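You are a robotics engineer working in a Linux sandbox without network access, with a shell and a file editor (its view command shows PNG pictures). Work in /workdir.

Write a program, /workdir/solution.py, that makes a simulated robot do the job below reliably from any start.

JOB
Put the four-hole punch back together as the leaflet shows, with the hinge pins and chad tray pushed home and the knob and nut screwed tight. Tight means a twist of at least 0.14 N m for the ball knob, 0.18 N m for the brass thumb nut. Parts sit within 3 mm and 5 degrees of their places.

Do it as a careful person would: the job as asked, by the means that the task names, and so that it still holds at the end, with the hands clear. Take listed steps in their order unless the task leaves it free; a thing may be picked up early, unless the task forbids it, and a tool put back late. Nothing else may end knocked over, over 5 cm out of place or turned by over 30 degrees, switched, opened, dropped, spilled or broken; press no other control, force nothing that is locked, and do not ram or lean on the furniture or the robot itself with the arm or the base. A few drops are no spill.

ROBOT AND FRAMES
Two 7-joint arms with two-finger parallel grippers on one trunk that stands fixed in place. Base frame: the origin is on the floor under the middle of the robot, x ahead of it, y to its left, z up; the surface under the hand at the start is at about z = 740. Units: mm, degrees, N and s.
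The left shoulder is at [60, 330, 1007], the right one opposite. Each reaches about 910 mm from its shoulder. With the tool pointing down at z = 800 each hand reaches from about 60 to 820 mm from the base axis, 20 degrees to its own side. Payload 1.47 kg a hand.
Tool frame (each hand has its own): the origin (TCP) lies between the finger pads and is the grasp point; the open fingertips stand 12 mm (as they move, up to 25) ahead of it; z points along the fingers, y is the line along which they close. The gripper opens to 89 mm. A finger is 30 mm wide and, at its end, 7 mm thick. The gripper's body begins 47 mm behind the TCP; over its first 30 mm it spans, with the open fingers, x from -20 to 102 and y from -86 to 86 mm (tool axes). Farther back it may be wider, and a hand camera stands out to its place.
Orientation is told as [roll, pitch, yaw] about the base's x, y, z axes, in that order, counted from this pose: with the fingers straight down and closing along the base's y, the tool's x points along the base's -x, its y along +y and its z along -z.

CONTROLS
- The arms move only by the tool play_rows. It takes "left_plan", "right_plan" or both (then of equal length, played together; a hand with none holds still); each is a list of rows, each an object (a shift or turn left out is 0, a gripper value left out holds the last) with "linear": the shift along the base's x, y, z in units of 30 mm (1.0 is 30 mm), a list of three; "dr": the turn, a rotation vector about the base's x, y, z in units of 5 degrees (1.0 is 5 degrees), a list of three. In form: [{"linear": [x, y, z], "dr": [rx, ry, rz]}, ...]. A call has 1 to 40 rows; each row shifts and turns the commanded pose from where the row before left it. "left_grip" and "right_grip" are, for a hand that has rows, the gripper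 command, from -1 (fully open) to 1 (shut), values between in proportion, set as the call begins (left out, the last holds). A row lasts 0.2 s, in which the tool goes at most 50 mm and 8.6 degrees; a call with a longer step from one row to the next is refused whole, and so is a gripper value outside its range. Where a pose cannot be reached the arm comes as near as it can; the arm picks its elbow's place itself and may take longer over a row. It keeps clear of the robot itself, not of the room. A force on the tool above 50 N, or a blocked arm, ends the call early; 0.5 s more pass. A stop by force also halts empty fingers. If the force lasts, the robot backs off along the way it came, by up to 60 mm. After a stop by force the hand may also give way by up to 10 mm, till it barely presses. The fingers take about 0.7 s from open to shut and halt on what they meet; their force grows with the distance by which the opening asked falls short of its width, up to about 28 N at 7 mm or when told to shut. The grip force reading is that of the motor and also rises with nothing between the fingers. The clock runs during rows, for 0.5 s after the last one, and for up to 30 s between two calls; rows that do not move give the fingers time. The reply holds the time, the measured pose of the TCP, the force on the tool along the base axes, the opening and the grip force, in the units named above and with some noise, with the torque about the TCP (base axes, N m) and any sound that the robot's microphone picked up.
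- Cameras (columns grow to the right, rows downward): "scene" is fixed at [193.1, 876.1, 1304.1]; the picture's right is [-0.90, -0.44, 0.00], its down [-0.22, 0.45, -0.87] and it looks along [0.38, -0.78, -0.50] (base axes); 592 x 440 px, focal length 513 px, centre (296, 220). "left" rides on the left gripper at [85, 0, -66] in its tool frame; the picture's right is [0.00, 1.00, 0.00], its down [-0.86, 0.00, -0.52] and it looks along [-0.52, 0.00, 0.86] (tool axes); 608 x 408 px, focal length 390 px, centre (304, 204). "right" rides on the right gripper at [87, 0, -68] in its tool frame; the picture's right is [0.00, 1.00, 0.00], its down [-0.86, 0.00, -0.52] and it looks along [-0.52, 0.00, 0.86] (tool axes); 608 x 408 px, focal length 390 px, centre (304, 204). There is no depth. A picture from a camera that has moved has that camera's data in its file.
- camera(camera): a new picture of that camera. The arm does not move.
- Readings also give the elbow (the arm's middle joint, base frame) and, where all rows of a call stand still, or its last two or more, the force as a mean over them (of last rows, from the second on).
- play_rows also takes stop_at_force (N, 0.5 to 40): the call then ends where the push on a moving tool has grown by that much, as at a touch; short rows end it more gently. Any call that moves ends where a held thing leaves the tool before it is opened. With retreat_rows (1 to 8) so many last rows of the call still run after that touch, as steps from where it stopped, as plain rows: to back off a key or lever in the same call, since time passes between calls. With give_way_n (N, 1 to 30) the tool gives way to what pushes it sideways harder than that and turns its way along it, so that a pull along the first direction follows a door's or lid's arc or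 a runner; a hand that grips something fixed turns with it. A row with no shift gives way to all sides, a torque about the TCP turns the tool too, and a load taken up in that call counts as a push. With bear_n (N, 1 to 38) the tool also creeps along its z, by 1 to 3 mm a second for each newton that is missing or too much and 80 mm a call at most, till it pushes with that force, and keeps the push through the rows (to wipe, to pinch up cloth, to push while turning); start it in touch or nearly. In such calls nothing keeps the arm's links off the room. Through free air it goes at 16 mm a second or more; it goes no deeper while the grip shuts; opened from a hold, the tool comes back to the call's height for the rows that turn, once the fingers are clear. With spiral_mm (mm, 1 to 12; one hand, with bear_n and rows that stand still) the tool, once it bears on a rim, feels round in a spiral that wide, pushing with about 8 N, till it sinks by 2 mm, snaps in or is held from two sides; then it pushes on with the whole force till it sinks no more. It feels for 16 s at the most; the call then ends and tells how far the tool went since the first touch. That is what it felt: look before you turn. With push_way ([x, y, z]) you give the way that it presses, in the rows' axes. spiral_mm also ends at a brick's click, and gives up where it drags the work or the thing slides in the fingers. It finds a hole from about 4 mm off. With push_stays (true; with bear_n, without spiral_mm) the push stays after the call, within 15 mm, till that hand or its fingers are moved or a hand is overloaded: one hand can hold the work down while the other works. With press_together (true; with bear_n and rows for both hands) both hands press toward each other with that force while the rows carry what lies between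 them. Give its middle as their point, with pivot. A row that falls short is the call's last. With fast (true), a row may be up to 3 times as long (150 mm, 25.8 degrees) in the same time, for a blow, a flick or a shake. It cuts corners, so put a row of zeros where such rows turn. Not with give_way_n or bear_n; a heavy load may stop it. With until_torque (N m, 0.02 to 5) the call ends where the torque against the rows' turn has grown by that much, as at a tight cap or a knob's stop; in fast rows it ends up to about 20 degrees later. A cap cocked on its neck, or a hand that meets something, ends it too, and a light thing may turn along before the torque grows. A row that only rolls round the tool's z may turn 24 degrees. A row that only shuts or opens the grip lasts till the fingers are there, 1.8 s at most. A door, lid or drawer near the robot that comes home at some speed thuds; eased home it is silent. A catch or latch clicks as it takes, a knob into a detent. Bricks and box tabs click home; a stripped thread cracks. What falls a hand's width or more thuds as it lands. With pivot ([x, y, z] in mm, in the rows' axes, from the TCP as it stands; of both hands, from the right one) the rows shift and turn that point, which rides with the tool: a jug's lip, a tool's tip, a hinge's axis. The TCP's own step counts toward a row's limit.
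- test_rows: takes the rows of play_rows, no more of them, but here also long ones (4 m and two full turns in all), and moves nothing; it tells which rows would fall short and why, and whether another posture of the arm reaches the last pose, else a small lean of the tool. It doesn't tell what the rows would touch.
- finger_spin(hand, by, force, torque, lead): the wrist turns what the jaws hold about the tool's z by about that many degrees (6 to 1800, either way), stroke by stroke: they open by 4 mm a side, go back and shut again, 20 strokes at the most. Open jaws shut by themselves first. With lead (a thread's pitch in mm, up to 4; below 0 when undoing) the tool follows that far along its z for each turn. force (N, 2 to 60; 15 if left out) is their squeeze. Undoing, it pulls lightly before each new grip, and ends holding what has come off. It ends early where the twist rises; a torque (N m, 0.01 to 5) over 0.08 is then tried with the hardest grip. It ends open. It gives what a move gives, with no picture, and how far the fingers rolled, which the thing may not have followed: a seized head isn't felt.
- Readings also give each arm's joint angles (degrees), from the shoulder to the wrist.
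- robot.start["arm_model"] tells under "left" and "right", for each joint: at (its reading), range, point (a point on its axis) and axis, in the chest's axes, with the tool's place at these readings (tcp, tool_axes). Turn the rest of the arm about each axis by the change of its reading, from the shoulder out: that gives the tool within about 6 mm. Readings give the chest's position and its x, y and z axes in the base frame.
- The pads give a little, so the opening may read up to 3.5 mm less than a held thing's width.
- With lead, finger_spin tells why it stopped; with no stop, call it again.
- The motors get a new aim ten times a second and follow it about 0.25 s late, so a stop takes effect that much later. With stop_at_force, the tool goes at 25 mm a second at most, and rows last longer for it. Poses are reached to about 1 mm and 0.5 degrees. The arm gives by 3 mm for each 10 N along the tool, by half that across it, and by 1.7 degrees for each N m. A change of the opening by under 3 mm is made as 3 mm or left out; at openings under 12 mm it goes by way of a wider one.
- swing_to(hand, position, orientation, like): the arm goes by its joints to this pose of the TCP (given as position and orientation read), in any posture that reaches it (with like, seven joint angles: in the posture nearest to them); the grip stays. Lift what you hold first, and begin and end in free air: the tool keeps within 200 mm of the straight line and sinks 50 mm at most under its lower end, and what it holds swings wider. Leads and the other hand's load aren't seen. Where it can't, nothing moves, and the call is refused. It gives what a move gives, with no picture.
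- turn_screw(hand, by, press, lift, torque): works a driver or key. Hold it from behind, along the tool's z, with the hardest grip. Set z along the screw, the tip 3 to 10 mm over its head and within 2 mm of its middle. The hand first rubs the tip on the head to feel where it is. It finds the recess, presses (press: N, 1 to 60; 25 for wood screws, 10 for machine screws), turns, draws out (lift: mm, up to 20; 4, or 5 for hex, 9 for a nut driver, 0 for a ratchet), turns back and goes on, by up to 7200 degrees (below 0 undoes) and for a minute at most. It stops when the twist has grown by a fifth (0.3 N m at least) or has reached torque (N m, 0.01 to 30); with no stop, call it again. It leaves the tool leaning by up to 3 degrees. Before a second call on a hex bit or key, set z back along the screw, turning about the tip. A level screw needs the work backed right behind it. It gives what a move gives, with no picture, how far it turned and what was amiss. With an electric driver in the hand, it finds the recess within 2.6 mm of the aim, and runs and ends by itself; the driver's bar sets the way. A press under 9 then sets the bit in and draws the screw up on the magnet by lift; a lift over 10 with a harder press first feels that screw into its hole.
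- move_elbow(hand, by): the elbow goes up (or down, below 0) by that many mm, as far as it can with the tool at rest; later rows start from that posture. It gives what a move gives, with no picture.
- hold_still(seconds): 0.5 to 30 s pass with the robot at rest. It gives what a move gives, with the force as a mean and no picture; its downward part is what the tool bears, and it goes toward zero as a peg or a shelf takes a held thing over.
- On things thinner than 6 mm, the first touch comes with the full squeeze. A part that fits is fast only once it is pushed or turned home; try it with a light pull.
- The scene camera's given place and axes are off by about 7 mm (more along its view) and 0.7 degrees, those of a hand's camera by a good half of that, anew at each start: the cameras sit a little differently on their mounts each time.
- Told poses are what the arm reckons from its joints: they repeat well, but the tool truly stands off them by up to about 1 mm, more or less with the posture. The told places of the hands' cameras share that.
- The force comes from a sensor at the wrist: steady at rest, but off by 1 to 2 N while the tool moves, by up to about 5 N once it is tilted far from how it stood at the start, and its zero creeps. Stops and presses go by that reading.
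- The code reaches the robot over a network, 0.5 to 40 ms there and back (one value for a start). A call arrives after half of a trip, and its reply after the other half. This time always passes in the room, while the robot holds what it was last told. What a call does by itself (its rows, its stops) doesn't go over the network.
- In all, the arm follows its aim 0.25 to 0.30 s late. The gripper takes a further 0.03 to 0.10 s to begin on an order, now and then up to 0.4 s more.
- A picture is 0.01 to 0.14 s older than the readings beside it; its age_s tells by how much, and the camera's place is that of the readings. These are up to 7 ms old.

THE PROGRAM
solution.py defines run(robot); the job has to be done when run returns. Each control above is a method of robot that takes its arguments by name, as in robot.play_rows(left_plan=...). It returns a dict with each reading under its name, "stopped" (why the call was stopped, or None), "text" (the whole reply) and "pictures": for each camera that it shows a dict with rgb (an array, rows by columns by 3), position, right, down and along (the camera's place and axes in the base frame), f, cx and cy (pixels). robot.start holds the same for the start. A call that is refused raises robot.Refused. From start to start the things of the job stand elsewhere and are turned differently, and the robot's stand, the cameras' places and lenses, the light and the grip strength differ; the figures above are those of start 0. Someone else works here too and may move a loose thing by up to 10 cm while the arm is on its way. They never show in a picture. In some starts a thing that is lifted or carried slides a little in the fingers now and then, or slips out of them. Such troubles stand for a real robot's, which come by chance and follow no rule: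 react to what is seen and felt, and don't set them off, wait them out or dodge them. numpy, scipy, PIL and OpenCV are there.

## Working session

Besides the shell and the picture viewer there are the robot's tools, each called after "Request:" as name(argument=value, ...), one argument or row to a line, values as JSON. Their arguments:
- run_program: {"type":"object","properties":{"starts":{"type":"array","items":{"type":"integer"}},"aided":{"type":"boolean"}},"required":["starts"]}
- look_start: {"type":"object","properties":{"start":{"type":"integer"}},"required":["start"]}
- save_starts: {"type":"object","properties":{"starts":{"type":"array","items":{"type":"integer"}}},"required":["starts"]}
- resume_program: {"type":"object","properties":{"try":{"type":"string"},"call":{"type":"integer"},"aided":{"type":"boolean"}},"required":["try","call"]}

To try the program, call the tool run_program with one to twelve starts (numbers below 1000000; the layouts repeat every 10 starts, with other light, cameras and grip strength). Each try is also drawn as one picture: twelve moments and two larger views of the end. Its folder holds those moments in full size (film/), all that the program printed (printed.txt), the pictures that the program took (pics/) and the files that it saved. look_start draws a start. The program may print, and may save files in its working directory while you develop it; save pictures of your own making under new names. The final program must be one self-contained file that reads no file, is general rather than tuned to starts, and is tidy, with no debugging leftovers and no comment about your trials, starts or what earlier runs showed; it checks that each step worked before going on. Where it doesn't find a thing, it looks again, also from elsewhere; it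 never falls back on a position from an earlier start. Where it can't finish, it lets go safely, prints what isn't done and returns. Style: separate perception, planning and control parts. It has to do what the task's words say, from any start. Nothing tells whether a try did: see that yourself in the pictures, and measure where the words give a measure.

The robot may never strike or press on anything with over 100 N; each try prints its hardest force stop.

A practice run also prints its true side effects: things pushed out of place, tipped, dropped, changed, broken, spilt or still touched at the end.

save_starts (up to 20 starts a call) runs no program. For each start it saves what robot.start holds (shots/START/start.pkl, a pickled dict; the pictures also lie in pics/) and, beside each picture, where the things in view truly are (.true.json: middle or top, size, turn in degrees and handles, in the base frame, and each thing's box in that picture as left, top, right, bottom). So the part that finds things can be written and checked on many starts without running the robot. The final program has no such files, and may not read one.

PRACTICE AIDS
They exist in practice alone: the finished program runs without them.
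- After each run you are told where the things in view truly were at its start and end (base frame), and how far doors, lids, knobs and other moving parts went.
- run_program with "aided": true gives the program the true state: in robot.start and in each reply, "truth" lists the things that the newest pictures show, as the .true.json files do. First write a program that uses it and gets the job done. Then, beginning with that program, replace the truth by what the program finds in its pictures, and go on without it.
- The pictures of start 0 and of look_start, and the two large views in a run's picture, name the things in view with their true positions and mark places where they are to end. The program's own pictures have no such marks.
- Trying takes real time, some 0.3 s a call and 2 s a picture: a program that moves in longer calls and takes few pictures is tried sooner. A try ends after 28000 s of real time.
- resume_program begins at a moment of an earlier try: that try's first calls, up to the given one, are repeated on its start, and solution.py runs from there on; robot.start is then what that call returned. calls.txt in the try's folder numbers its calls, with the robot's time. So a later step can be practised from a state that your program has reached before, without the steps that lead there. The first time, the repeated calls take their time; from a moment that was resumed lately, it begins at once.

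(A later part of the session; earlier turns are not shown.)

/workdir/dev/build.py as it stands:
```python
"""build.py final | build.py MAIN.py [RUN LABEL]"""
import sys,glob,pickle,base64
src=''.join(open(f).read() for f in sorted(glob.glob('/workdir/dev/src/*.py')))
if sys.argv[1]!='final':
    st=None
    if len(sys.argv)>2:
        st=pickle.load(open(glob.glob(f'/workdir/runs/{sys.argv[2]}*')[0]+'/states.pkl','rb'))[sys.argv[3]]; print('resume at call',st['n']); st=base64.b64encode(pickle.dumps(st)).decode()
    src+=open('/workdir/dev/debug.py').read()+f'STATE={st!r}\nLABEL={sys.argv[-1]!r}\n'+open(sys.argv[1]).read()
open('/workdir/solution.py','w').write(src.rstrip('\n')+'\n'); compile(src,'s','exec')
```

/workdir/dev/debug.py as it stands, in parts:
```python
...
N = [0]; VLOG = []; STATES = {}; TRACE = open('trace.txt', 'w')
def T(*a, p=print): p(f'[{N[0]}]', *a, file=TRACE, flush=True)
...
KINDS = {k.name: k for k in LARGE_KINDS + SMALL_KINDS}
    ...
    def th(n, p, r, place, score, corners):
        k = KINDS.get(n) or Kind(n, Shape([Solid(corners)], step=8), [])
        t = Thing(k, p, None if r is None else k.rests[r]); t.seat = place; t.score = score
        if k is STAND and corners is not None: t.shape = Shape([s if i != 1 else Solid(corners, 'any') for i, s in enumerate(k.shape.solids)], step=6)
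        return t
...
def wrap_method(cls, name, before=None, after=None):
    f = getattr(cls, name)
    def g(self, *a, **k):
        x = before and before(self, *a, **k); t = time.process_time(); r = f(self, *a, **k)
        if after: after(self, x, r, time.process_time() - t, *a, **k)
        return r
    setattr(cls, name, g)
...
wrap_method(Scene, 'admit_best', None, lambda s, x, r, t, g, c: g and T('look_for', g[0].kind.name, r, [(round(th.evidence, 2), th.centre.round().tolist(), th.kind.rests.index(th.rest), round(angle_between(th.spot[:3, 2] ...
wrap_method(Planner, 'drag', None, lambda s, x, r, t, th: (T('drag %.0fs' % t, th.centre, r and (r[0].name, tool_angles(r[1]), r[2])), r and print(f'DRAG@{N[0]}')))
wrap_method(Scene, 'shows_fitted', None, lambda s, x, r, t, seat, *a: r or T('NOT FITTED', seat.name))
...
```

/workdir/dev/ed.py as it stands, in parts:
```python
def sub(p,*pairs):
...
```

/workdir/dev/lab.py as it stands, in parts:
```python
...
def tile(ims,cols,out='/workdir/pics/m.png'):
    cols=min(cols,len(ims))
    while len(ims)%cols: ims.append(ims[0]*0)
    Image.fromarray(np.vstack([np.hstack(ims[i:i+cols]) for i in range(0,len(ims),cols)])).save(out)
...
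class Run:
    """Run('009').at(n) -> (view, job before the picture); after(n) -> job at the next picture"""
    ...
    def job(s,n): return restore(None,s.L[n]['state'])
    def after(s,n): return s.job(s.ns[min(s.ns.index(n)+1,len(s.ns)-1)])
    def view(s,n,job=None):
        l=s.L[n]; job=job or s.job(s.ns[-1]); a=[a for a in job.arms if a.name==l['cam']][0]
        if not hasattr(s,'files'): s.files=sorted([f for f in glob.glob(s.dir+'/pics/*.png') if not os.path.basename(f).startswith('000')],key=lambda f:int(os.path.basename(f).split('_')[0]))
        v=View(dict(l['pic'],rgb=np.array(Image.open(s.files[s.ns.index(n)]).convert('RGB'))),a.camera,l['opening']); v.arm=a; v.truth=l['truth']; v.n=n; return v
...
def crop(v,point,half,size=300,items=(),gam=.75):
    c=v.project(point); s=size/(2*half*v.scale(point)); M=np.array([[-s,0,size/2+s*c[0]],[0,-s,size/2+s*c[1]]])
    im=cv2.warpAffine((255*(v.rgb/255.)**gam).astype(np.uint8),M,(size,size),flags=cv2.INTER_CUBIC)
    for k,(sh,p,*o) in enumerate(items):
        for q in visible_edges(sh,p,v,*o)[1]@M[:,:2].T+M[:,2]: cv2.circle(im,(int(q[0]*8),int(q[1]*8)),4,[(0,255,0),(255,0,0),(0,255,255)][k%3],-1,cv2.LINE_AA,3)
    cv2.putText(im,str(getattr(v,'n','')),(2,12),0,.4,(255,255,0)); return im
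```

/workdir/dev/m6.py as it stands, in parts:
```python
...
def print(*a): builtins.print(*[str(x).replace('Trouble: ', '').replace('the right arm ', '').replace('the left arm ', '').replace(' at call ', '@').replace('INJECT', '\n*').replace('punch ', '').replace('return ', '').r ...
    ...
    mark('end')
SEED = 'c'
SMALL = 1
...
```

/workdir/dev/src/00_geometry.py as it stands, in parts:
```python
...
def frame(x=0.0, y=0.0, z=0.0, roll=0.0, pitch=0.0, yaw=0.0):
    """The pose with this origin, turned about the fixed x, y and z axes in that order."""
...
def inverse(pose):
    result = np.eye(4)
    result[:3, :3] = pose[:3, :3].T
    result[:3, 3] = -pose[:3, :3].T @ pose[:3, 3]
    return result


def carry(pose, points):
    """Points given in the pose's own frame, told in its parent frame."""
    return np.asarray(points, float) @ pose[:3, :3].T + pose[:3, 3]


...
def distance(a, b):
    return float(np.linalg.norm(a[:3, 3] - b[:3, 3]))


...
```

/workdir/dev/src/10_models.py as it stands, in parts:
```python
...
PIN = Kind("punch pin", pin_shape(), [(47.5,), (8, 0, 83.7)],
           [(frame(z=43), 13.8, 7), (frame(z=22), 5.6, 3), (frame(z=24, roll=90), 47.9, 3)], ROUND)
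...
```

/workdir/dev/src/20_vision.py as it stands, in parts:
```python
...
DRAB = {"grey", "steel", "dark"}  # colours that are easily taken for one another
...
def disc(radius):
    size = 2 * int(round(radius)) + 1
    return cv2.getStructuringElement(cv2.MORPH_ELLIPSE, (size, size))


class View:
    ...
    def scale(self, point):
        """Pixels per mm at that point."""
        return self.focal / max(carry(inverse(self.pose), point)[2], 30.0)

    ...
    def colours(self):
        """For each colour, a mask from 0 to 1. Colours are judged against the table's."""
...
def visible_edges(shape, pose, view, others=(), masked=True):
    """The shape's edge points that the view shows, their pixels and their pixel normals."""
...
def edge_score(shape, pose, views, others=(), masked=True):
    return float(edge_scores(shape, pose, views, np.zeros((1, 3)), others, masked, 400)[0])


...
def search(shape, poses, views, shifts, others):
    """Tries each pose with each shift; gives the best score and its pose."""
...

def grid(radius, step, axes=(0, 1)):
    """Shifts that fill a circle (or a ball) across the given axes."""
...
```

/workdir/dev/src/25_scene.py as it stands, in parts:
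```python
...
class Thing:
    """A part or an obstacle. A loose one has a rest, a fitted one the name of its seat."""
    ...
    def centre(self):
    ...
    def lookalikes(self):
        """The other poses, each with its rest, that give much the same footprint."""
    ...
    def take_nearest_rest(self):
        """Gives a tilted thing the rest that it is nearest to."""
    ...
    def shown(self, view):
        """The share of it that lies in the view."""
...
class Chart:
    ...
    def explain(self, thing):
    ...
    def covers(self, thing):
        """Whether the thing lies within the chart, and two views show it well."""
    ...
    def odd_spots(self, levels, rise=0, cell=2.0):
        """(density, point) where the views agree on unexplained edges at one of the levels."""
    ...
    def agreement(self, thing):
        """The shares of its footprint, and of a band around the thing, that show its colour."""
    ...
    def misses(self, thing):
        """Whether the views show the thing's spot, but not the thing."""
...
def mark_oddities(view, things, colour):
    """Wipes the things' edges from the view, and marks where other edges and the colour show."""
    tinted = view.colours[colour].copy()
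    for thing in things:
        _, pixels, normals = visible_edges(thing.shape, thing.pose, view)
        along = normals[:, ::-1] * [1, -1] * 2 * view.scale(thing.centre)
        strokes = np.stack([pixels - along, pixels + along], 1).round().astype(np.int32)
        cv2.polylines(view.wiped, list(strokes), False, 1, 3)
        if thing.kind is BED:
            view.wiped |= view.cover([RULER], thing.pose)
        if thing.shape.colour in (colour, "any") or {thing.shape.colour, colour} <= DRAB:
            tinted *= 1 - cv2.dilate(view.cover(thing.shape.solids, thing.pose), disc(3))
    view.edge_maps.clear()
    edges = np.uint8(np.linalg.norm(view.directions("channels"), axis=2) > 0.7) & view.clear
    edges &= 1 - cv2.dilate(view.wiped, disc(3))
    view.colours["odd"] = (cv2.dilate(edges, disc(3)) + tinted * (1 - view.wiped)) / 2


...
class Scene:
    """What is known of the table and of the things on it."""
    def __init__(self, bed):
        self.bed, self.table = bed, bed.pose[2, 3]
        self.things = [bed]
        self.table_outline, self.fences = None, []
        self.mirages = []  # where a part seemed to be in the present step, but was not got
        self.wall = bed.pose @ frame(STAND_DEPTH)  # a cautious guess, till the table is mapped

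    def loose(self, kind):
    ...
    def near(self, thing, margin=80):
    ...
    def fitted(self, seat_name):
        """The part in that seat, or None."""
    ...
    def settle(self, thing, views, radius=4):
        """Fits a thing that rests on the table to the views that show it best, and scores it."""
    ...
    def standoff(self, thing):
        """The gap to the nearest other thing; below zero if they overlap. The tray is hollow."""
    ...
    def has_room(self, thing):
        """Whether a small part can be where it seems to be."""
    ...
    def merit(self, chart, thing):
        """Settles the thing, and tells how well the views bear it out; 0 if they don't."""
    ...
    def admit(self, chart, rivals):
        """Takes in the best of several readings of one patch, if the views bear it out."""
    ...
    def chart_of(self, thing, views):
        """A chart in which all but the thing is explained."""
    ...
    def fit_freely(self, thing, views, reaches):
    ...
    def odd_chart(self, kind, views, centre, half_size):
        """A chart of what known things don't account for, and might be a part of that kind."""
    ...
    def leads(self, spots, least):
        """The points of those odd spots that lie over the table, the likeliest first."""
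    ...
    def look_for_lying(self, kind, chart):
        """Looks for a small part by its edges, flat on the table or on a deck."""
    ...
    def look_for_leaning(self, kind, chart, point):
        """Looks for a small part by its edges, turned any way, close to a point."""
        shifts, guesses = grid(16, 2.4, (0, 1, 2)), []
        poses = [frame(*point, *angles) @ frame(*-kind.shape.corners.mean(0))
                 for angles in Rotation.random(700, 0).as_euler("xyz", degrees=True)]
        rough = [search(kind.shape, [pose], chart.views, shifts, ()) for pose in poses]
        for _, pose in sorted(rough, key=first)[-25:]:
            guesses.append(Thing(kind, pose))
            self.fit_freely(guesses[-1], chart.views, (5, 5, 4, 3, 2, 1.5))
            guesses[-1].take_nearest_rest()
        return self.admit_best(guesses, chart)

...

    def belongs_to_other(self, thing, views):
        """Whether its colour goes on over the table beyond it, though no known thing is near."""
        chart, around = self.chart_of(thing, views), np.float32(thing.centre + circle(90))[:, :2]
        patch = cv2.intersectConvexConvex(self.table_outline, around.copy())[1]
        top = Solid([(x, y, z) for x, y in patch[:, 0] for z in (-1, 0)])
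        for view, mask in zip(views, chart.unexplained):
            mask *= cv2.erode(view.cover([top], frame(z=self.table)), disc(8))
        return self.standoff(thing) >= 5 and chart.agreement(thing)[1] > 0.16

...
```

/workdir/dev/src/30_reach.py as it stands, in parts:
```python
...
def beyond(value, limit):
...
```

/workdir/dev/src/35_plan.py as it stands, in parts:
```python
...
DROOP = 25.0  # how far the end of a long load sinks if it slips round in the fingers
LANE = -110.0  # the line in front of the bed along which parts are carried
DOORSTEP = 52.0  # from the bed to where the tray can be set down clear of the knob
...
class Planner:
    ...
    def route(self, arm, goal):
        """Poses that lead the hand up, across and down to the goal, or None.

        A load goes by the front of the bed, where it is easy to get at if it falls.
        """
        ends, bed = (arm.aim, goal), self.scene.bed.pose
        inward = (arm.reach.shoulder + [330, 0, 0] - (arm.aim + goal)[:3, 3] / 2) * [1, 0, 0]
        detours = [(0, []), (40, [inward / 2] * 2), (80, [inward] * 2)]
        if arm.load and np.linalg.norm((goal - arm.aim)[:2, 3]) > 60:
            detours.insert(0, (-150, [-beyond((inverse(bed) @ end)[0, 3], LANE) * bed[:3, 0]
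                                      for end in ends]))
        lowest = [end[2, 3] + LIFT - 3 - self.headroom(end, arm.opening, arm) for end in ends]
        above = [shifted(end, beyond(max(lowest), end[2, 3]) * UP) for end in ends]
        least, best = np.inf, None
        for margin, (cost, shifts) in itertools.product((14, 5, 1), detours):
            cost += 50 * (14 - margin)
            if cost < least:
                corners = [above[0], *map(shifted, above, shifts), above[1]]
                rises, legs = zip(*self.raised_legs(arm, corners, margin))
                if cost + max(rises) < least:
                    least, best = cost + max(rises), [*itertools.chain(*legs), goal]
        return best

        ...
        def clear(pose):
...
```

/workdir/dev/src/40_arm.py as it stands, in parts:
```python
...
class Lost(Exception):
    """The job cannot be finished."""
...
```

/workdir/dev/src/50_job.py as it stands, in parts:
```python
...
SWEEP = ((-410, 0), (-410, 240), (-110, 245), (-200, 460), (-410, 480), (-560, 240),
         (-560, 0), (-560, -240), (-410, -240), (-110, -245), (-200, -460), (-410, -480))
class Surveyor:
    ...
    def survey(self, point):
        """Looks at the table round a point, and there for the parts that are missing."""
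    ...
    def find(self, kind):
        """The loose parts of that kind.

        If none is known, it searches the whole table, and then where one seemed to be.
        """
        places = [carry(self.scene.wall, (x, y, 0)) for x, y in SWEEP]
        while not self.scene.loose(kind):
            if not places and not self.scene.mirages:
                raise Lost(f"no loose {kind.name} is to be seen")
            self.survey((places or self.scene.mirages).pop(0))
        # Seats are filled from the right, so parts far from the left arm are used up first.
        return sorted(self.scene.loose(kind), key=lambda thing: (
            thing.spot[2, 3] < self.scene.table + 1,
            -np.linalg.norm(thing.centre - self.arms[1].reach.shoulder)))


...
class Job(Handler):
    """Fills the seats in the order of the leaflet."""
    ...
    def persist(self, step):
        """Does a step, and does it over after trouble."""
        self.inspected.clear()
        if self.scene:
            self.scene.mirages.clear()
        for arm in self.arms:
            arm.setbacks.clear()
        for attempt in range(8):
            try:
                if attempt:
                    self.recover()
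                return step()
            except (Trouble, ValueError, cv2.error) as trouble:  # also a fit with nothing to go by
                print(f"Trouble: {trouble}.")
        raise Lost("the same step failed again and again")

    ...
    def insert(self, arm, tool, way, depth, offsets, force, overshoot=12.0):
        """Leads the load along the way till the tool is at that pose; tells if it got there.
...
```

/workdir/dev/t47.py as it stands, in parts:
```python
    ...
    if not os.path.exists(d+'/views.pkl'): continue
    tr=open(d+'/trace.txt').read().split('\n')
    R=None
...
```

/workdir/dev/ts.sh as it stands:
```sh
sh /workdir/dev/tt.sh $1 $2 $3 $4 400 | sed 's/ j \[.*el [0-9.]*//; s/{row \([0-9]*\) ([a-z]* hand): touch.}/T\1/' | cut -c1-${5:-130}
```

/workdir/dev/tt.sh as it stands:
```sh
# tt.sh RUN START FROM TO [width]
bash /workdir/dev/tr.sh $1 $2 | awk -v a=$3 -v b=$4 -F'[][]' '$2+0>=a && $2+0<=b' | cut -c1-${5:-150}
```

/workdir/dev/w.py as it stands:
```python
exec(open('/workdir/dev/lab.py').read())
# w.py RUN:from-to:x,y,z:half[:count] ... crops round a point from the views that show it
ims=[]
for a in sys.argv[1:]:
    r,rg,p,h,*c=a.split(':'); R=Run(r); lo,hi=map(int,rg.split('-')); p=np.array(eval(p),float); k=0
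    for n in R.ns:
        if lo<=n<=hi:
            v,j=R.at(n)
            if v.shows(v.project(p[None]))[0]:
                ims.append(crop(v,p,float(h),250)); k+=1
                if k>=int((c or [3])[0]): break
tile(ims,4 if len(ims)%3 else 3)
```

View /workdir/pics/m.png

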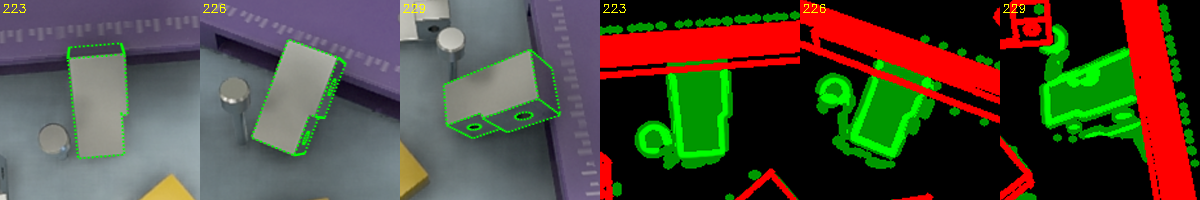

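```bash
cd /workdir/dev; cat > /tmp/e.py <<'E'
from ed import sub
sub('25',
'''    tinted = view.colours[colour].copy()
    for thing in things:
''','''    tinted, view.wiped = view.colours[colour].copy(), np.zeros_like(view.wiped)
    for thing in things:
''',
'''    view.edge_maps.clear()
''','''    if colour != "steel":  # what shows the colour plainly lies in front of those edges
        plain = cv2.morphologyEx(np.uint8(tinted > 0.7), cv2.MORPH_OPEN, disc(8 * (colour in DRAB)))
        view.wiped &= 1 - cv2.dilate(plain, disc(4))
    view.edge_maps.clear()
''',
'''        self.mirages = []  # where a part seemed to be in the present step, but was not got
''','''        self.mirages = []  # where a part seemed to be in the present step, but was not got
        self.hunches = []  # finds of the present step that were too faint to be taken in
''',
('''        shifts, guesses = grid(16, 2.4, (0, 1, 2)), []''','''    def belongs_to_other'''),
'''        def refine(poses, radius, count):
            shifts = grid(radius, radius / 6.5, (0, 1, 2))
            rough = [search(kind.shape, [pose], chart.views, shifts, ()) for pose in poses]
            for _, pose in sorted(rough, key=first)[-count:]:
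                guesses.append(Thing(kind, pose))
                self.fit_freely(guesses[-1], chart.views, (5, 5, 4, 3, 2, 1.5))
                guesses[-1].take_nearest_rest()
            return max(guesses, key=lambda thing: thing.score)

        def turned(middle, seed):
            return [frame(*middle, *angles) @ frame(*-kind.shape.corners.mean(0))
                    for angles in Rotation.random(600, seed).as_euler("xyz", degrees=True)]

        guesses = []
        best = refine(turned(point, 0), 16, 20)
        if best.evidence > -0.15:
            best = refine(turned(carry(best.pose, kind.shape.corners.mean(0)), 1), 12, 20)
            refine([best.pose] + [pose for pose, _ in best.lookalikes()], 8, 8)
        return self.admit_best(guesses, chart)

    def admit_best(self, guesses, chart):
        """Takes in the clearest guess that is in sight and touches something; tells if it did."""
        for thing in sorted(guesses, key=lambda thing: -thing.score):
            height = carry(thing.pose, thing.shape.corners)[:, 2].min() - self.table
            if (thing.evidence > 0 and -3 < min(height, self.standoff(thing)) < 4
                    and self.has_room(thing) and chart.covers(thing)
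                    and not self.belongs_to_other(thing, chart.views)):
                (self.things if thing.evidence > 0.1 else self.hunches).append(thing)
                return thing in self.things
        return False

    def belongs_to_other''')
sub('50',
('''        If none is known, it searches''','''        # Seats are filled'''),
'''        If none is known, it searches the whole table, then where one seemed to be, and at
        last goes by its best hunch.
        """
        places = [carry(self.scene.wall, (x, y, 0)) for x, y in SWEEP]
        while not self.scene.loose(kind):
            if places or self.scene.mirages:
                self.survey((places or self.scene.mirages).pop(0))
            elif not self.scene.trust_hunch(kind):
                raise Lost(f"no loose {kind.name} is to be seen")
        # Seats are filled''',
'''            self.scene.mirages.clear()
''','''            self.scene.mirages, self.scene.hunches = [], []
''')
sub('35',
'''            detours.insert(0, (-150, [-beyond((inverse(bed) @ end)[0, 3], LANE) * bed[:3, 0]
                                      for end in ends]))
''','''            places = carry(inverse(bed), [end[:3, 3] for end in ends])[:, :2]
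            detours.insert(0, (-150, (np.clip(places, *LANE) - places) @ bed[:3, :2].T))
''',
'''LANE = -110.0  # the line in front of the bed along which parts are carried''',
'''LANE = (-170, -330), (-110, 330)  # the strip in front of the bed along which parts are carried''')
E
PYTHONPATH=. python /tmp/e.py; cat ed.py; grep -n "def disc" -A4 src/*; grep -n "^DRAB\|^DECKS" src/*; sed -n '/def look_for_leaning/,/def outline_table/p' src/25_scene.py | tail -22
```

```text
def sub(p,*pairs):
    p=[f for f in __import__('glob').glob('/workdir/dev/src/'+p+'*')+['/workdir/dev/'+p]][0]; s=open(p).read()
    for a,b in zip(pairs[::2],pairs[1::2]):
        if isinstance(a,tuple):
            i=s.index(a[0]); j=s.index(a[1],i) if a[1] else len(s); s=s[:i]+b+s[j:]
        else:
            assert a in s,(p,a); s=s.replace(a,b)
    open(p,'w').write(s)
src/20_vision.py:33:def disc(radius):
src/20_vision.py-34-    size = 2 * int(round(radius)) + 1
src/20_vision.py-35-    return cv2.getStructuringElement(cv2.MORPH_ELLIPSE, (size, size))
src/20_vision.py-36-
src/20_vision.py-37-
src/10_models.py:211:DECKS = {BED: BED_TOP, LEVER: 4.4, TRAY: 2.0, RACK: RACK_TOP}
src/20_vision.py:6:DRAB = {"grey", "steel", "dark"}  # colours that are easily taken for one another

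    def admit_best(self, guesses, chart):
        """Takes in the clearest guess that is in sight and touches something; tells if it did."""
        for thing in sorted(guesses, key=lambda thing: -thing.score):
            height = carry(thing.pose, thing.shape.corners)[:, 2].min() - self.table
            if (thing.evidence > 0 and -3 < min(height, self.standoff(thing)) < 4
                    and self.has_room(thing) and chart.covers(thing)
                    and not self.belongs_to_other(thing, chart.views)):
                (self.things if thing.evidence > 0.1 else self.hunches).append(thing)
                return thing in self.things
        return False

    def belongs_to_other    def belongs_to_other(self, thing, views):
        """Whether its colour goes on over the table beyond it, though no known thing is near."""
        chart, around = self.chart_of(thing, views), np.float32(thing.centre + circle(90))[:, :2]
        patch = cv2.intersectConvexConvex(self.table_outline, around.copy())[1]
        top = Solid([(x, y, z) for x, y in patch[:, 0] for z in (-1, 0)])
        for view, mask in zip(views, chart.unexplained):
            mask *= cv2.erode(view.cover([top], frame(z=self.table)), disc(8))
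        return self.standoff(thing) >= 5 and chart.agreement(thing)[1] > 0.16

    def outline_table(self, chart, cell=4.0):
```

```bash
cd /workdir/dev; cat > /tmp/e.py <<'E'
from ed import sub
sub('25','    def belongs_to_other    def belongs_to_other','''    def trust_hunch(self, kind):
        """Takes in the clearest faint find of that kind; tells if there was one."""
        for thing in sorted(self.hunches, key=lambda thing: -thing.score):
            if thing.kind is kind:
                self.hunches.remove(thing)
                self.things.append(thing)
                return True
        return False

    def belongs_to_other''')
sub('50','        # Seats are filled        # Seats are filled','        # Seats are filled')
E
PYTHONPATH=. python /tmp/e.py; cat > t50.py <<'E'
exec(open("lab.py").read())
import re
# t50.py RUN_start:from-to[:maxleaning] ... replays the searches for lost parts
_ab=Scene.admit_best
def ab(s,g,c):
    h=len(s.hunches); r=_ab(s,g,c); th=s.things[-1] if r else s.hunches[-1] if len(s.hunches)>h else max(g,key=lambda t:t.score,default=None)
    OUT[0]='%s %s'%('FOUND' if r else 'hunch' if len(s.hunches)>h else '-', th and '%.2f %s r%d'%(th.evidence,th.centre.round().astype(int),th.kind.rests.index(th.rest))); return r
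Scene.admit_best=ab
for a in sys.argv[1:]:
    r,rg,*m=a.split(':'); R=Run(r); lo,hi=map(int,rg.split('-')); tr=open(R.dir+'/trace.txt').read(); left=int((m or [99])[0]); seen=set()
    for n,kind,old,best in re.findall(r'\[(\d+)\] look_for (\w+ \w+) (\w+) \[\(([^\]]*)',tr):
        n=int(n)
        if not lo<=n<=hi: continue
        lying='[%d] update'%n in tr
        if not lying:
            left-=1
            if left<0: continue
        k=R.ns.index(n); j=R.after(n); sc=j.scene; V=[R.view(i,j) for i in R.ns[k-2:k+1]]; kind=KINDS[kind]
        if old=='True': sc.things.remove(sc.loose(kind)[-1])
        p=carry(V[-1].told,(0,0,340 if lying else 250)); OUT=['none']; t=time.time()
        if lying:
            ch=sc.odd_chart(kind,V,p,220); sc.look_for_lying(kind,ch); extra=[q.round().astype(int).tolist() for q in sc.leads(ch.odd_spots(range(10,65,6)),0.07)[:2]]
        else:
            ch=sc.odd_chart(kind,V,p,60); extra=''
            for q in sc.leads(ch.odd_spots(range(6,80,4)),0.05)[:1]: sc.look_for_leaning(kind,ch,q)
        print(r[:3],r[9:],n,'lying' if lying else 'lean',kind.name[-6:],old[0],best.replace('.0,',',').replace(' ',''),'->',OUT[0],extra,'%ds'%(time.time()-t),flush=True)
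E
(python t50.py 036_start136:200-325 035_start120:185-200 > /tmp/a.txt & python t50.py 036_start133:580-640 036_start130:530-580 035_start129:110-120 035_start128:140-146 > /tmp/b.txt; wait); cat /tmp/a.txt /tmp/b.txt
```

```text
036 136 220 lying h head F -0.1,[383,418,773.0 -> - -0.02 [381 433 760] r2 [[474, 239, 789], [442, 241, 759]] 29s
036 136 229 lean h head F -0.1,[463,241,768.0 -> FOUND 0.14 [464 239 767] r3  30s
036 136 229 lean ch pin F 0.05,[369,423,749.0 -> FOUND 0.17 [446 269 769] r0  23s
036 136 238 lying h head F -0.05,[329,-52,757.0 -> - -0.07 [330 -33 755] r3 [[461, 258, 759]] 20s
036 136 247 lean h head F -0.1,[466,245,751.0 -> FOUND 0.19 [464 239 768] r3  27s
036 136 247 lean ch pin F 0.05,[664,-25,749.0 -> FOUND 0.10 [436 263 767] r0  22s
036 136 256 lying h head F -0.16,[461,244,755.0 -> - -0.13 [462 244 755] r2 [[475, 241, 789], [443, 245, 759]] 7s
036 136 256 lying ch pin F 0.21,[440,260,767.0 -> - 0.21 [440 260 767] r0 [[471, 231, 759], [443, 251, 765]] 3s
036 136 265 lean ch pin T 0.21,[439,262,767.0 -> FOUND 0.21 [439 262 767] r0  20s
036 136 303 lying h head F -0.12,[462,242,755.0 -> - -0.09 [462 243 755] r2 [[443, 238, 765], [473, 236, 789]] 17s
036 136 312 lean h head F -0.06,[458,240,746.0 -> FOUND 0.17 [464 239 767] r3  25s
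036 136 312 lean ch pin F 0.22,[440,259,767.0 -> FOUND 0.15 [446 268 768] r0  20s
036 136 321 lying h head F -0.06,[462,236,755.0 -> - -0.01 [462 236 755] r3 [[446, 251, 777], [472, 243, 789]] 14s
036 136 321 lying ch pin F -0.02,[646,255,749.0 -> - 0.01 [645 262 749] r1 [[444, 255, 783], [642, 261, 753]] 2s
035 120 189 lying h head F 0.08,[536,-297,752.0 -> hunch 0.08 [ 536 -297  752] r3 [[528, -283, 762], [542, -313, 762]] 22s
035 120 198 lean h head F -0.02,[538,-296,752.0 -> FOUND 0.14 [ 537 -297  752] r3  27s
036 133 597 lying spring F -0.06,[469,39,756.0 -> FOUND 0.31 [502 147 782] r0 [[503, 146, 785]] 2s
036 133 609 lying spring F -0.16,[647,94,750.0 -> - 0.32 [503 147 782] r0 [[504, 148, 779]] 2s
036 133 620 lying spring F -0.23,[657,-16,750.0 -> FOUND 0.25 [503 146 782] r0 [[503, 146, 785]] 1s
036 133 629 lying spring F -0.14,[641,42,750.0 -> FOUND 0.26 [503 146 782] r0 [[503, 147, 779]] 2s
036 133 638 lying spring F -0.11,[658,60,750.0 -> FOUND 0.31 [502 146 782] r0 [[504, 146, 779]] 3s
036 130 547 lying spring F -0.05,[470,289,751.0 -> - -0.03 [549 136 756] r0 [[547, 138, 779]] 2s
036 130 559 lying spring F -0,[506,-34,756.0 -> - 0.01 [506 -34 756] r0 [[552, 151, 761]] 1s
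036 130 570 lean spring F -0,[548,135,771.0 -> hunch 0.04 [548 135 771] r0  22s
036 130 579 lying spring F -0.03,[549,136,756.0 -> - 0.06 [471 295 751] r1 [[548, 136, 779]] 2s
035 129 117 lying h head F 0.24,[462,-541,746.0 -> FOUND 0.24 [ 462 -541  746] r3 [] 5s
035 128 144 lying ch pin T 0.1,[708,-164,753.0 -> hunch 0.10 [ 708 -164  753] r1 [[460, -474, 758], [586, -468, 758]] 5s
```

```bash
cd /workdir/dev; (timeout 560 python t50.py 036_start139:376-640:8 > /tmp/a.txt & timeout 560 python t50.py 036_start130:580-850:4 035_start128:380-420:2 030_start85:1100-1400:4 036_start136:325-400:2 > /tmp/b.txt; wait); cat /tmp/a.txt /tmp/b.txt | grep -v -e '-> - -0\.[1-9]' -e '-> none' | cut -c1-105; cat /tmp/a.txt /tmp/b.txt | wc -l
```

```text
036 139 441 lying h head F -0.1,[569,-76,751.0 -> - -0.09 [556 -75 751] r1 [[849, 158, 748], [853, 186, 7
036 139 475 lying h head F 0.05,[603,442,763.0 -> - 0.06 [611 429 763] r5 [[495, 376, 748], [843, 66, 748
036 139 502 lying h head F -0.01,[515,489,750.0 -> - -0.04 [685 348 750] r3 [[447, 385, 748], [491, 381, 
036 139 594 lying h head F -0.06,[545,-410,751.0 -> - -0.06 [ 545 -410  751] r1 [] 14s
036 130 607 lying spring F -0.06,[625,189,751.0 -> - -0.05 [595 189 751] r1 [] 1s
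036 130 607 lying ch pin F 0.02,[854,255,769.0 -> hunch 0.02 [854 255 769] r0 [[633, 205, 761]] 2s
036 130 635 lying spring F -0.04,[659,615,756.0 -> - -0.03 [658 615 756] r0 [[568, 631, 755]] 0s
036 130 644 lean spring F -0.02,[522,636,749.0 -> - -0.03 [522 638 746] r0  19s
036 130 644 lean ch pin F 0.12,[569,655,751.0 -> - 0.13 [568 640 731] r0  20s
036 130 653 lean ch pin F 0.07,[668,669,775.0 -> - 0.07 [668 669 774] r1  19s
036 130 662 lying spring F -0.09,[662,671,751.0 -> - -0.04 [659 624 751] r1 [[447, 709, 755], [521, 635, 
036 130 671 lean spring F -0.11,[522,636,746.0 -> - -0.07 [523 643 739] r0  20s
036 130 698 lying spring F -0.07,[484,-43,756.0 -> - -0.07 [483 -42 756] r0 [[565, 142, 767]] 1s
036 130 698 lying ch pin F -0.05,[415,-122,751.0 -> - -0.06 [ 421 -124  751] r1 [[475, -42, 755]] 2s
036 130 718 lying ch pin T 0.11,[412,-133,751.0 -> hunch 0.06 [ 419 -134  753] r1 [[342, -413, 797], [474
036 130 727 lying ch pin F 0.09,[701,-190,769.0 -> FOUND 0.10 [ 406 -347  751] r1 [[442, -423, 791], [432
036 130 755 lying spring F -0.09,[799,-214,751.0 -> - -0.09 [ 799 -214  751] r1 [[878, -303, 755], [882, 
035 128 383 lying ch pin F -0.02,[701,39,753.0 -> - 0.01 [ 906 -310  753] r1 [[858, -288, 794], [696, -38
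035 128 393 lean ch pin F 0.04,[913,-298,745.0 -> - 0.04 [ 916 -286  741] r1  20s
035 128 403 lean ch pin F -0.02,[914,-253,743.0 -> - -0.02 [ 907 -264  748] r1  20s
035 128 413 lying ch pin F -0.01,[692,168,753.0 -> - -0.01 [692 168 753] r1 [] 3s
030 85 1107 lying ch pin 4 -0.01,[397,741,747.0 -> - 0.11 [389 845 747] r1 [[350, 726, 752], [394, 728, 7
030 85 1126 lying ch pin 1 -0.1,[371,147,747.0 -> - -0.04 [375 159 766] r0 [[371, 154, 752]] 1s
030 85 1138 lying ch pin 3 -0.09,[334,-258,766.0 -> FOUND 0.10 [ 327 -102  747] r1 [] 3s
030 85 1147 lying ch pin 4 -0.11,[393,-180,766.0 -> hunch 0.03 [ 407 -261  747] r1 [[373, 114, 788], [597
030 85 1156 lying ch pin 3 -0,[620,-44,747.0 -> - 0.08 [621 -50 747] r1 [[667, -347, 764], [809, -225, 77
030 85 1165 lying ch pin 4 -0.13,[469,154,773.0 -> - 0.00 [611 231 747] r1 [[542, 216, 770], [582, 216, 7
030 85 1176 lying ch pin 4 -0.05,[557,204,773.0 -> - -0.03 [598 210 773] r1 [[577, 202, 782], [525, 188, 
030 85 1185 lying ch pin 4 -0.13,[405,170,766.0 -> - -0.00 [614  20 747] r1 [[539, 204, 776], [575, 202, 
030 85 1194 lying ch pin 5 -0.13,[534,205,773.0 -> - -0.04 [576 211 747] r1 [[584, 203, 770], [602, 55, 7
030 85 1203 lying ch pin 3 -0.08,[356,416,747.0 -> - 0.06 [216 213 747] r1 [[209, 340, 788], [533, 208, 7
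030 85 1221 lying ch pin 3 -0.06,[500,695,747.0 -> - 0.05 [402 749 747] r1 [[400, 729, 752], [486, 713, 7
030 85 1230 lying ch pin 4 0.17,[347,768,747.0 -> - 0.12 [343 822 747] r1 [[395, 728, 752], [351, 724, 75
030 85 1257 lying ch pin 3 0.04,[237,829,747.0 -> hunch 0.04 [237 829 747] r1 [[453, 869, 770], [483, 881
030 85 1266 lying ch pin 4 -0.09,[556,205,773.0 -> - -0.03 [549 199 773] r1 [[578, 202, 782], [526, 188, 
030 85 1275 lying ch pin 4 -0.13,[404,170,766.0 -> - 0.04 [278 116 747] r1 [[539, 203, 776], [573, 201, 7
030 85 1303 lying ch pin 5 0.13,[391,772,747.0 -> hunch 0.03 [283 809 747] r1 [[486, 880, 758], [348, 730
030 85 1312 lying ch pin 4 -0.06,[610,175,747.0 -> - -0.05 [608 270 747] r1 [[524, 188, 806], [606, 178, 
030 85 1321 lying ch pin 4 -0.09,[612,106,747.0 -> - 0.03 [278 116 747] r1 [[540, 204, 776], [578, 202, 7
030 85 1367 lying mb nut 5 -0.08,[435,252,754.0 -> - -0.07 [434 232 754] r2 [[423, 157, 788], [423, 113, 
030 85 1379 lying mb nut 5 -0.08,[424,86,754.0 -> - -0.08 [415 233 754] r2 [] 4s
030 85 1388 lying mb nut 4 -0.05,[412,65,754.0 -> - -0.07 [421  83 754] r2 [] 6s
036 136 331 lean ch pin F 0.25,[440,261,767.0 -> FOUND 0.20 [447 267 769] r0  21s
036 136 352 lying h head F -0.01,[544,344,755.0 -> - -0.01 [542 344 755] r3 [[811, 631, 759]] 13s
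036 136 362 lean h head F -0.08,[738,655,817.0 -> - -0.00 [804 669 739] r0  27s
036 136 382 lying h head F -0.07,[534,747,769.0 -> - -0.09 [616 746 769] r5 [[430, 758, 753], [450, 722, 
74
```

```bash
cd /workdir/dev; grep -H "look_for punch pin True" ../runs/03*/trace.txt | sed 's/.*runs.//; s/.trace.txt//; s/look_for punch pin True//' | cut -c1-75; grep update ../runs/036_start130/trace.txt | tr ' ' '\n' | grep 'pin(85\|\[' | tr '\n' ' ' | cut -c1-1000 | sed 's/pin(85.,25.)//g'; python w.py 036_start130:712-718:412,-133,751:45:2 036_start130:721-727:406,-347,751:45:2 030_start85:1132-1138:327,-102,747:45:2 035_start128:138-144:708,-164,753:45:2
```

```text
031_start92:[692]  [(0.15, [655.0, 427.0, 762.0], 0, 1), (0.15, [655.0, 427
031_start92:[865]  [(0.14, [312.0, 801.0, 743.0], 1, 0), (0.08, [364.0, 776
032_start109:[458]  [(0.26, [501.0, 209.0, 745.0], 1, 9), (0.26, [502.0, 20
033_start114:[410]  [(0.15, [474.0, 666.0, 746.0], 1, 0), (0.13, [518.0, 66
033_start114:[476]  [(0.18, [606.0, 66.0, 791.0], 1, 93), (0.17, [606.0, 65
035_start128:[144]  [(0.1, [708.0, -164.0, 753.0], 1, 0), (0.03, [407.0, -3
036_start130:[718]  [(0.11, [412.0, -133.0, 751.0], 1, 0), (0.06, [419.0, -
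036_start136:[265]  [(0.21, [439.0, 262.0, 767.0], 0, 5), (0.21, [439.0, 26
[61] 0/0.27 [91] 0/0.27 [144] 0/0.27 [205] 0/0.27 [295] 0/0.27 [371] 0/0.27 [434] 0/0.27 [488] 0/0.27 [547] 0/0.27 [559] 0/0.27 [579] 0/0.27 [588] 0/0.27 [597] 0/0.27 [607] [635] [662] [689] [698] [718] [727] [755] [802] [822] [864] 0/0.27 [921] 0/0.27 [974] 0/0.27 
```

View /workdir/pics/m.png

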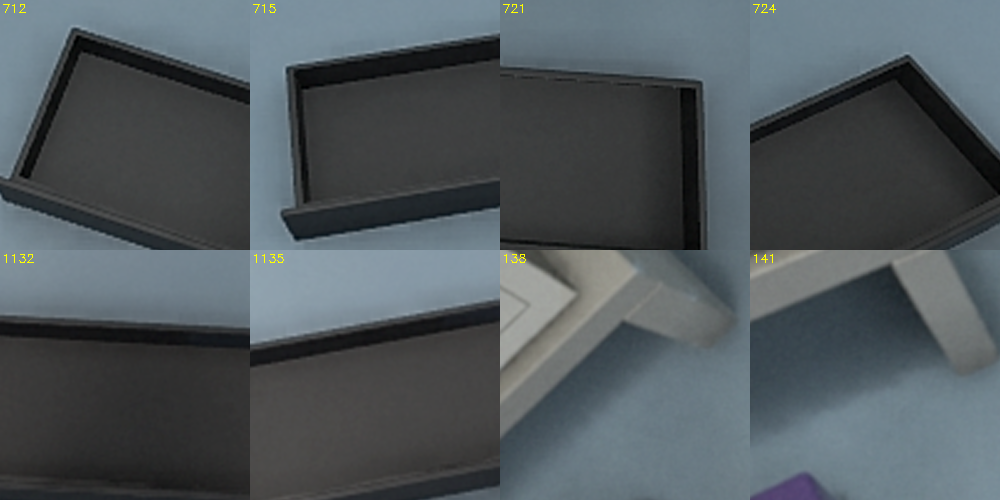

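```bash
cd /workdir/dev; sed -i 's/if thing.evidence > 0.1 else self.hunches/if thing.evidence > 0.12 else self.hunches/' src/25_scene.py; for d in ../runs/0[23]*0; do grep update $d/trace.txt 2>/dev/null | head -1 | tr ' ' '\n' | grep 'pin(8' | tr '\n' ' '; done; echo; cat > t51.py <<'E'
exec(open("lab.py").read())
R=Run('036_start130'); ims=[]
j=R.job(597); sc=j.scene; th=[t for t in sc.loose(PIN) if t.centre[0]>840][0]
for n in [n for n in R.ns if n<62 or 598<n<608]:
    v=R.view(n,j)
    if th.shown(v)>.6:
        print(n,round(v.scale(th.centre),2),round(edge_score(PIN.shape,th.pose,[v],sc.near(th)),2),len(visible_edges(PIN.shape,th.pose,v,sc.near(th))[0]),end=' | ')
        ims.append(crop(v,th.centre,55,160))
print(); V=[R.view(n,j) for n in R.ns if 598<n<608]; sc.settle(th,V,8); print(th.centre,th.score,sc.chart_of(th,V).agreement(th))
ims+=[crop(v,th.centre,35,160,[(PIN.shape,th.pose,sc.near(th))]) for v in V]
tile(ims,7)
E
python t51.py
```

```text
pin(852,254)0/0.28 pin(852,253)0/0.25 pin(853,254)0/0.34 pin(853,254)0/0.33 pin(853,255)0/0.36 pin(853,256)0/0.37 pin(854,254)0/0.32 pin(853,255)0/0.27 
46 0.93 0.0 0 | 55 0.9 0.3 123 | 58 1.0 0.22 124 | 600 1.1 0.32 121 | 604 1.12 0.23 122 | 607 1.08 0.21 121 | 
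[854.49 255.49 769.34] 0.2688307637339621 [0.81 0.09]
```

View /workdir/pics/m.png

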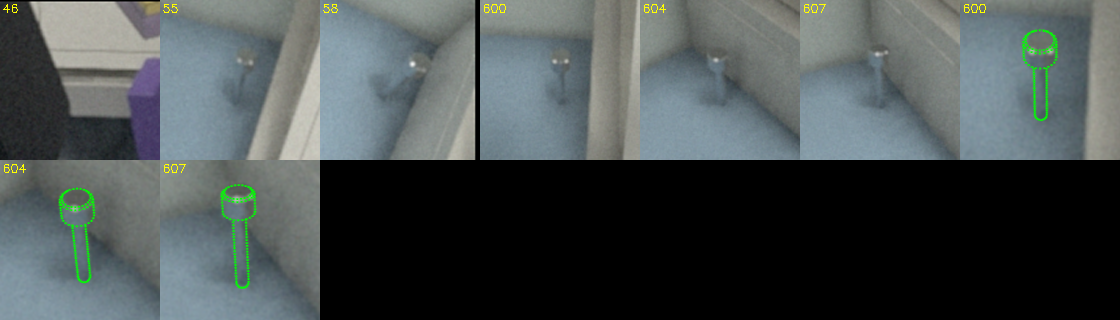

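```bash
cd /workdir/dev; cat > /tmp/e.py <<'E'
from ed import sub
sub('25',
'''            chart.explain(self.things[-1])

''','''            chart.explain(self.things[-1])
        else:
            self.hunches += [thing for thing in rivals if thing.evidence > -0.06 * thing.usual]

''',
'''            self.settle(thing, views, radius=8)
            if not chart.misses(thing):
                self.admit(chart, [thing])
''','''            before = thing.pose
            self.settle(thing, views, radius=8)
            if not chart.misses(thing):
                self.admit(chart, [thing], lenient=distance(before, thing.pose) < 2.5)
''',
'''    def admit(self, chart, rivals):''','''    def admit(self, chart, rivals, lenient=False):''',
'''[self.merit(chart, thing) for thing in rivals]''','''[self.merit(chart, thing, 0.3 if lenient else 0.06) for thing in rivals]''',
'''    def merit(self, chart, thing):''','''    def merit(self, chart, thing, most_spill):''',
'''spill < 0.06 + thing.score ** 3''','''spill < most_spill + thing.score ** 3''',
'''key=lambda thing: thing.score + 0.15 * thing.usual):''','''key=lambda thing: thing.credit):''',
'''        for thing in sorted(self.hunches, key=lambda thing: -thing.score):
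            if thing.kind is kind:
''','''        for thing in sorted(self.hunches, key=lambda thing: -thing.credit):
            if thing.kind is kind and self.has_room(thing):
''',
'''    def lookalikes(self):''','''    @property
    def credit(self):
        """How far it is to be believed, against others of its kind."""
        return self.score + 0.15 * self.usual

    def lookalikes(self):''')
E
PYTHONPATH=. python /tmp/e.py; python - <<'E'
s=open('/workdir/dev/m6.py').read()
s=s.replace("SEED = 'c'","SEED = 'd'")+'''
_nf = Job.near_focus
Job.near_focus = lambda self, seat: (not seat.base or self.scene.fitted(seat.base)) and (seat.name not in self.done or self.scene.fitted(seat.name)) and _nf(self, seat)
'''
open('/workdir/dev/m6.py','w').write(s)
s=open('/workdir/dev/debug.py').read()
s=s.replace("wrap_method(Planner, 'drag'","wrap_method(Scene, 'trust_hunch', None, lambda s, x, r, t, k: r and (T('hunch', k.name, s.things[-1].centre, s.things[-1].score), print(f'HUNCH@{N[0]}')))\nwrap_method(Planner, 'drag'")
open('/workdir/dev/debug.py','w').write(s)
E
sh ts.sh 036 133 225 275 150 | grep -v 'update\|look_for' | tail -32; python build.py m6.py
```

```text
[247] 390.2 r 4 [556.2,67.6,832.9] [-0.3,-44.7,-1.0] F [-1.0,-0.7,-2.2] w 24.1 27.8 
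[249] 391.9 r 5 [555.7,67.5,832.6] [0.1,-44.9,-1.3] F [-1.0,-0.5,-1.8] w 24.1 27.7 
[250] held [-0.02 0.01 -0.08] [ 0.01 -0.01 -0.01] 0.69
[250] refit [ 0.05 -0.08 -0.03 0. 0. -0.03] 0.67
[250] insert [555.04 67.71 807.54] [ 0. -44.78 -1.22]
[251] 393.1 r 2 [555.1,68.1,827.9] [0.2,-44.9,-1.3] F [-0.9,-0.6,-1.8] w 24.1 27.9 
[252] 395.5 r 23 {6} [554.7,67.8,819.2] [0.1,-44.9,-1.3] F [-1.0,-0.9,-1.6] w 24.1 28.0 T9
[253] 396.5 r 2 [555.4,68.5,822.8] [0.2,-44.9,-1.3] F [-1.3,-0.3,-1.8] w 24.1 27.4 
[254] 398.2 r 20 {6} [554.7,68.6,820.3] [-0.1,-45.0,-1.2] F [-1.6,-1.3,-1.0] w 24.1 27.7 T6
[255] 399.2 r 2 [555.1,66.7,823.9] [0.0,-45.1,-1.3] F [-1.0,-0.6,-1.5] w 24.1 27.7 
[256] 402.1 r 20 {6} [554.6,67.7,812.7] [0.3,-44.8,-1.2] F [-1.1,0.3,0.0] w 24.1 28.4 T12
[257] 403.5 r 4 [555.7,67.4,832.3] [0.2,-44.8,-1.2] F [-1.0,-0.6,-2.2] w 24.1 27.7 
[259] 405.2 r 5 [555.4,67.6,832.7] [0.2,-44.8,-1.2] F [-0.9,-0.2,-1.9] w 24.1 27.9 
[260] held [-0.02 -0. 0.05] [ 0. -0.01 -0. ] 0.69
[260] refit [ 0.01 0.04 -0. 0. 0. 0.01] 0.66
[260] insert [555. 67.75 807.55] [ 0.01 -44.76 -1.21]
[261] 406.4 r 2 [557.2,67.6,827.6] [0.3,-44.8,-1.2] F [-0.9,-0.6,-1.8] w 24.1 27.6 
[262] 408.6 r 23 {6} [557.8,68.3,821.8] [0.2,-45.1,-1.2] F [-1.0,-0.4,0.0] w 24.1 27.9 T8
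[263] 409.6 r 2 [552.4,67.4,824.1] [-0.3,-44.7,-0.8] F [-0.8,-0.6,-2.2] w 24.1 28.1 
[264] 412.6 r 21 {6} [554.4,67.8,812.9] [-0.1,-45.0,-1.0] F [2.6,0.5,0.3] w 24.1 28.1 T12
[265] 413.6 r 2 [554.5,67.7,813.8] [-0.1,-45.0,-1.0] F [3.5,1.5,-3.0] w 24.1 27.7 
[266] 415.4 r 14 {6} [554.6,67.8,812.6] [0.1,-44.7,-1.2] F [2.8,0.2,0.6] w 24.1 28.2 T6
[267] 416.4 r 2 [554.6,67.7,812.6] [0.0,-44.7,-1.2] F [5.0,1.7,-4.2] w 24.1 27.8 
[268] 418.2 r 13 {6} [554.6,67.8,812.6] [-0.1,-44.7,-1.2] F [1.1,-1.8,1.2] w 24.1 28.0 T6
[269] 419.1 r 2 [554.5,67.8,813.5] [0.0,-44.8,-1.2] F [4.3,-0.2,-3.0] w 24.1 28.5 
[270] 420.9 r 13 {6} [554.5,68.0,813.0] [-0.1,-45.0,-1.4] F [1.1,-2.2,1.1] w 24.1 28.0 T6
[271] 422.3 r 4 [554.0,69.1,832.4] [0.0,-44.7,-1.1] F [-1.1,-0.6,-2.3] w 24.1 27.5 
[271] TROUBLE
[271] ===== recover 271
[272] 424.1 r 3 [554.3,68.4,857.5] [-0.1,-44.7,-1.1] F [-1.2,-0.3,-1.8] w 24.1 28.2 
[274] 430.5 r 28 [478.0,-229.7,832.2] [-0.1,50.1,-30.2] F [-0.3,0.0,-2.0] w 24.1 27.8 
[275] held [-0.02 -0.29 0.54] [-0.01 -0.02 -0.01] 0.64
```

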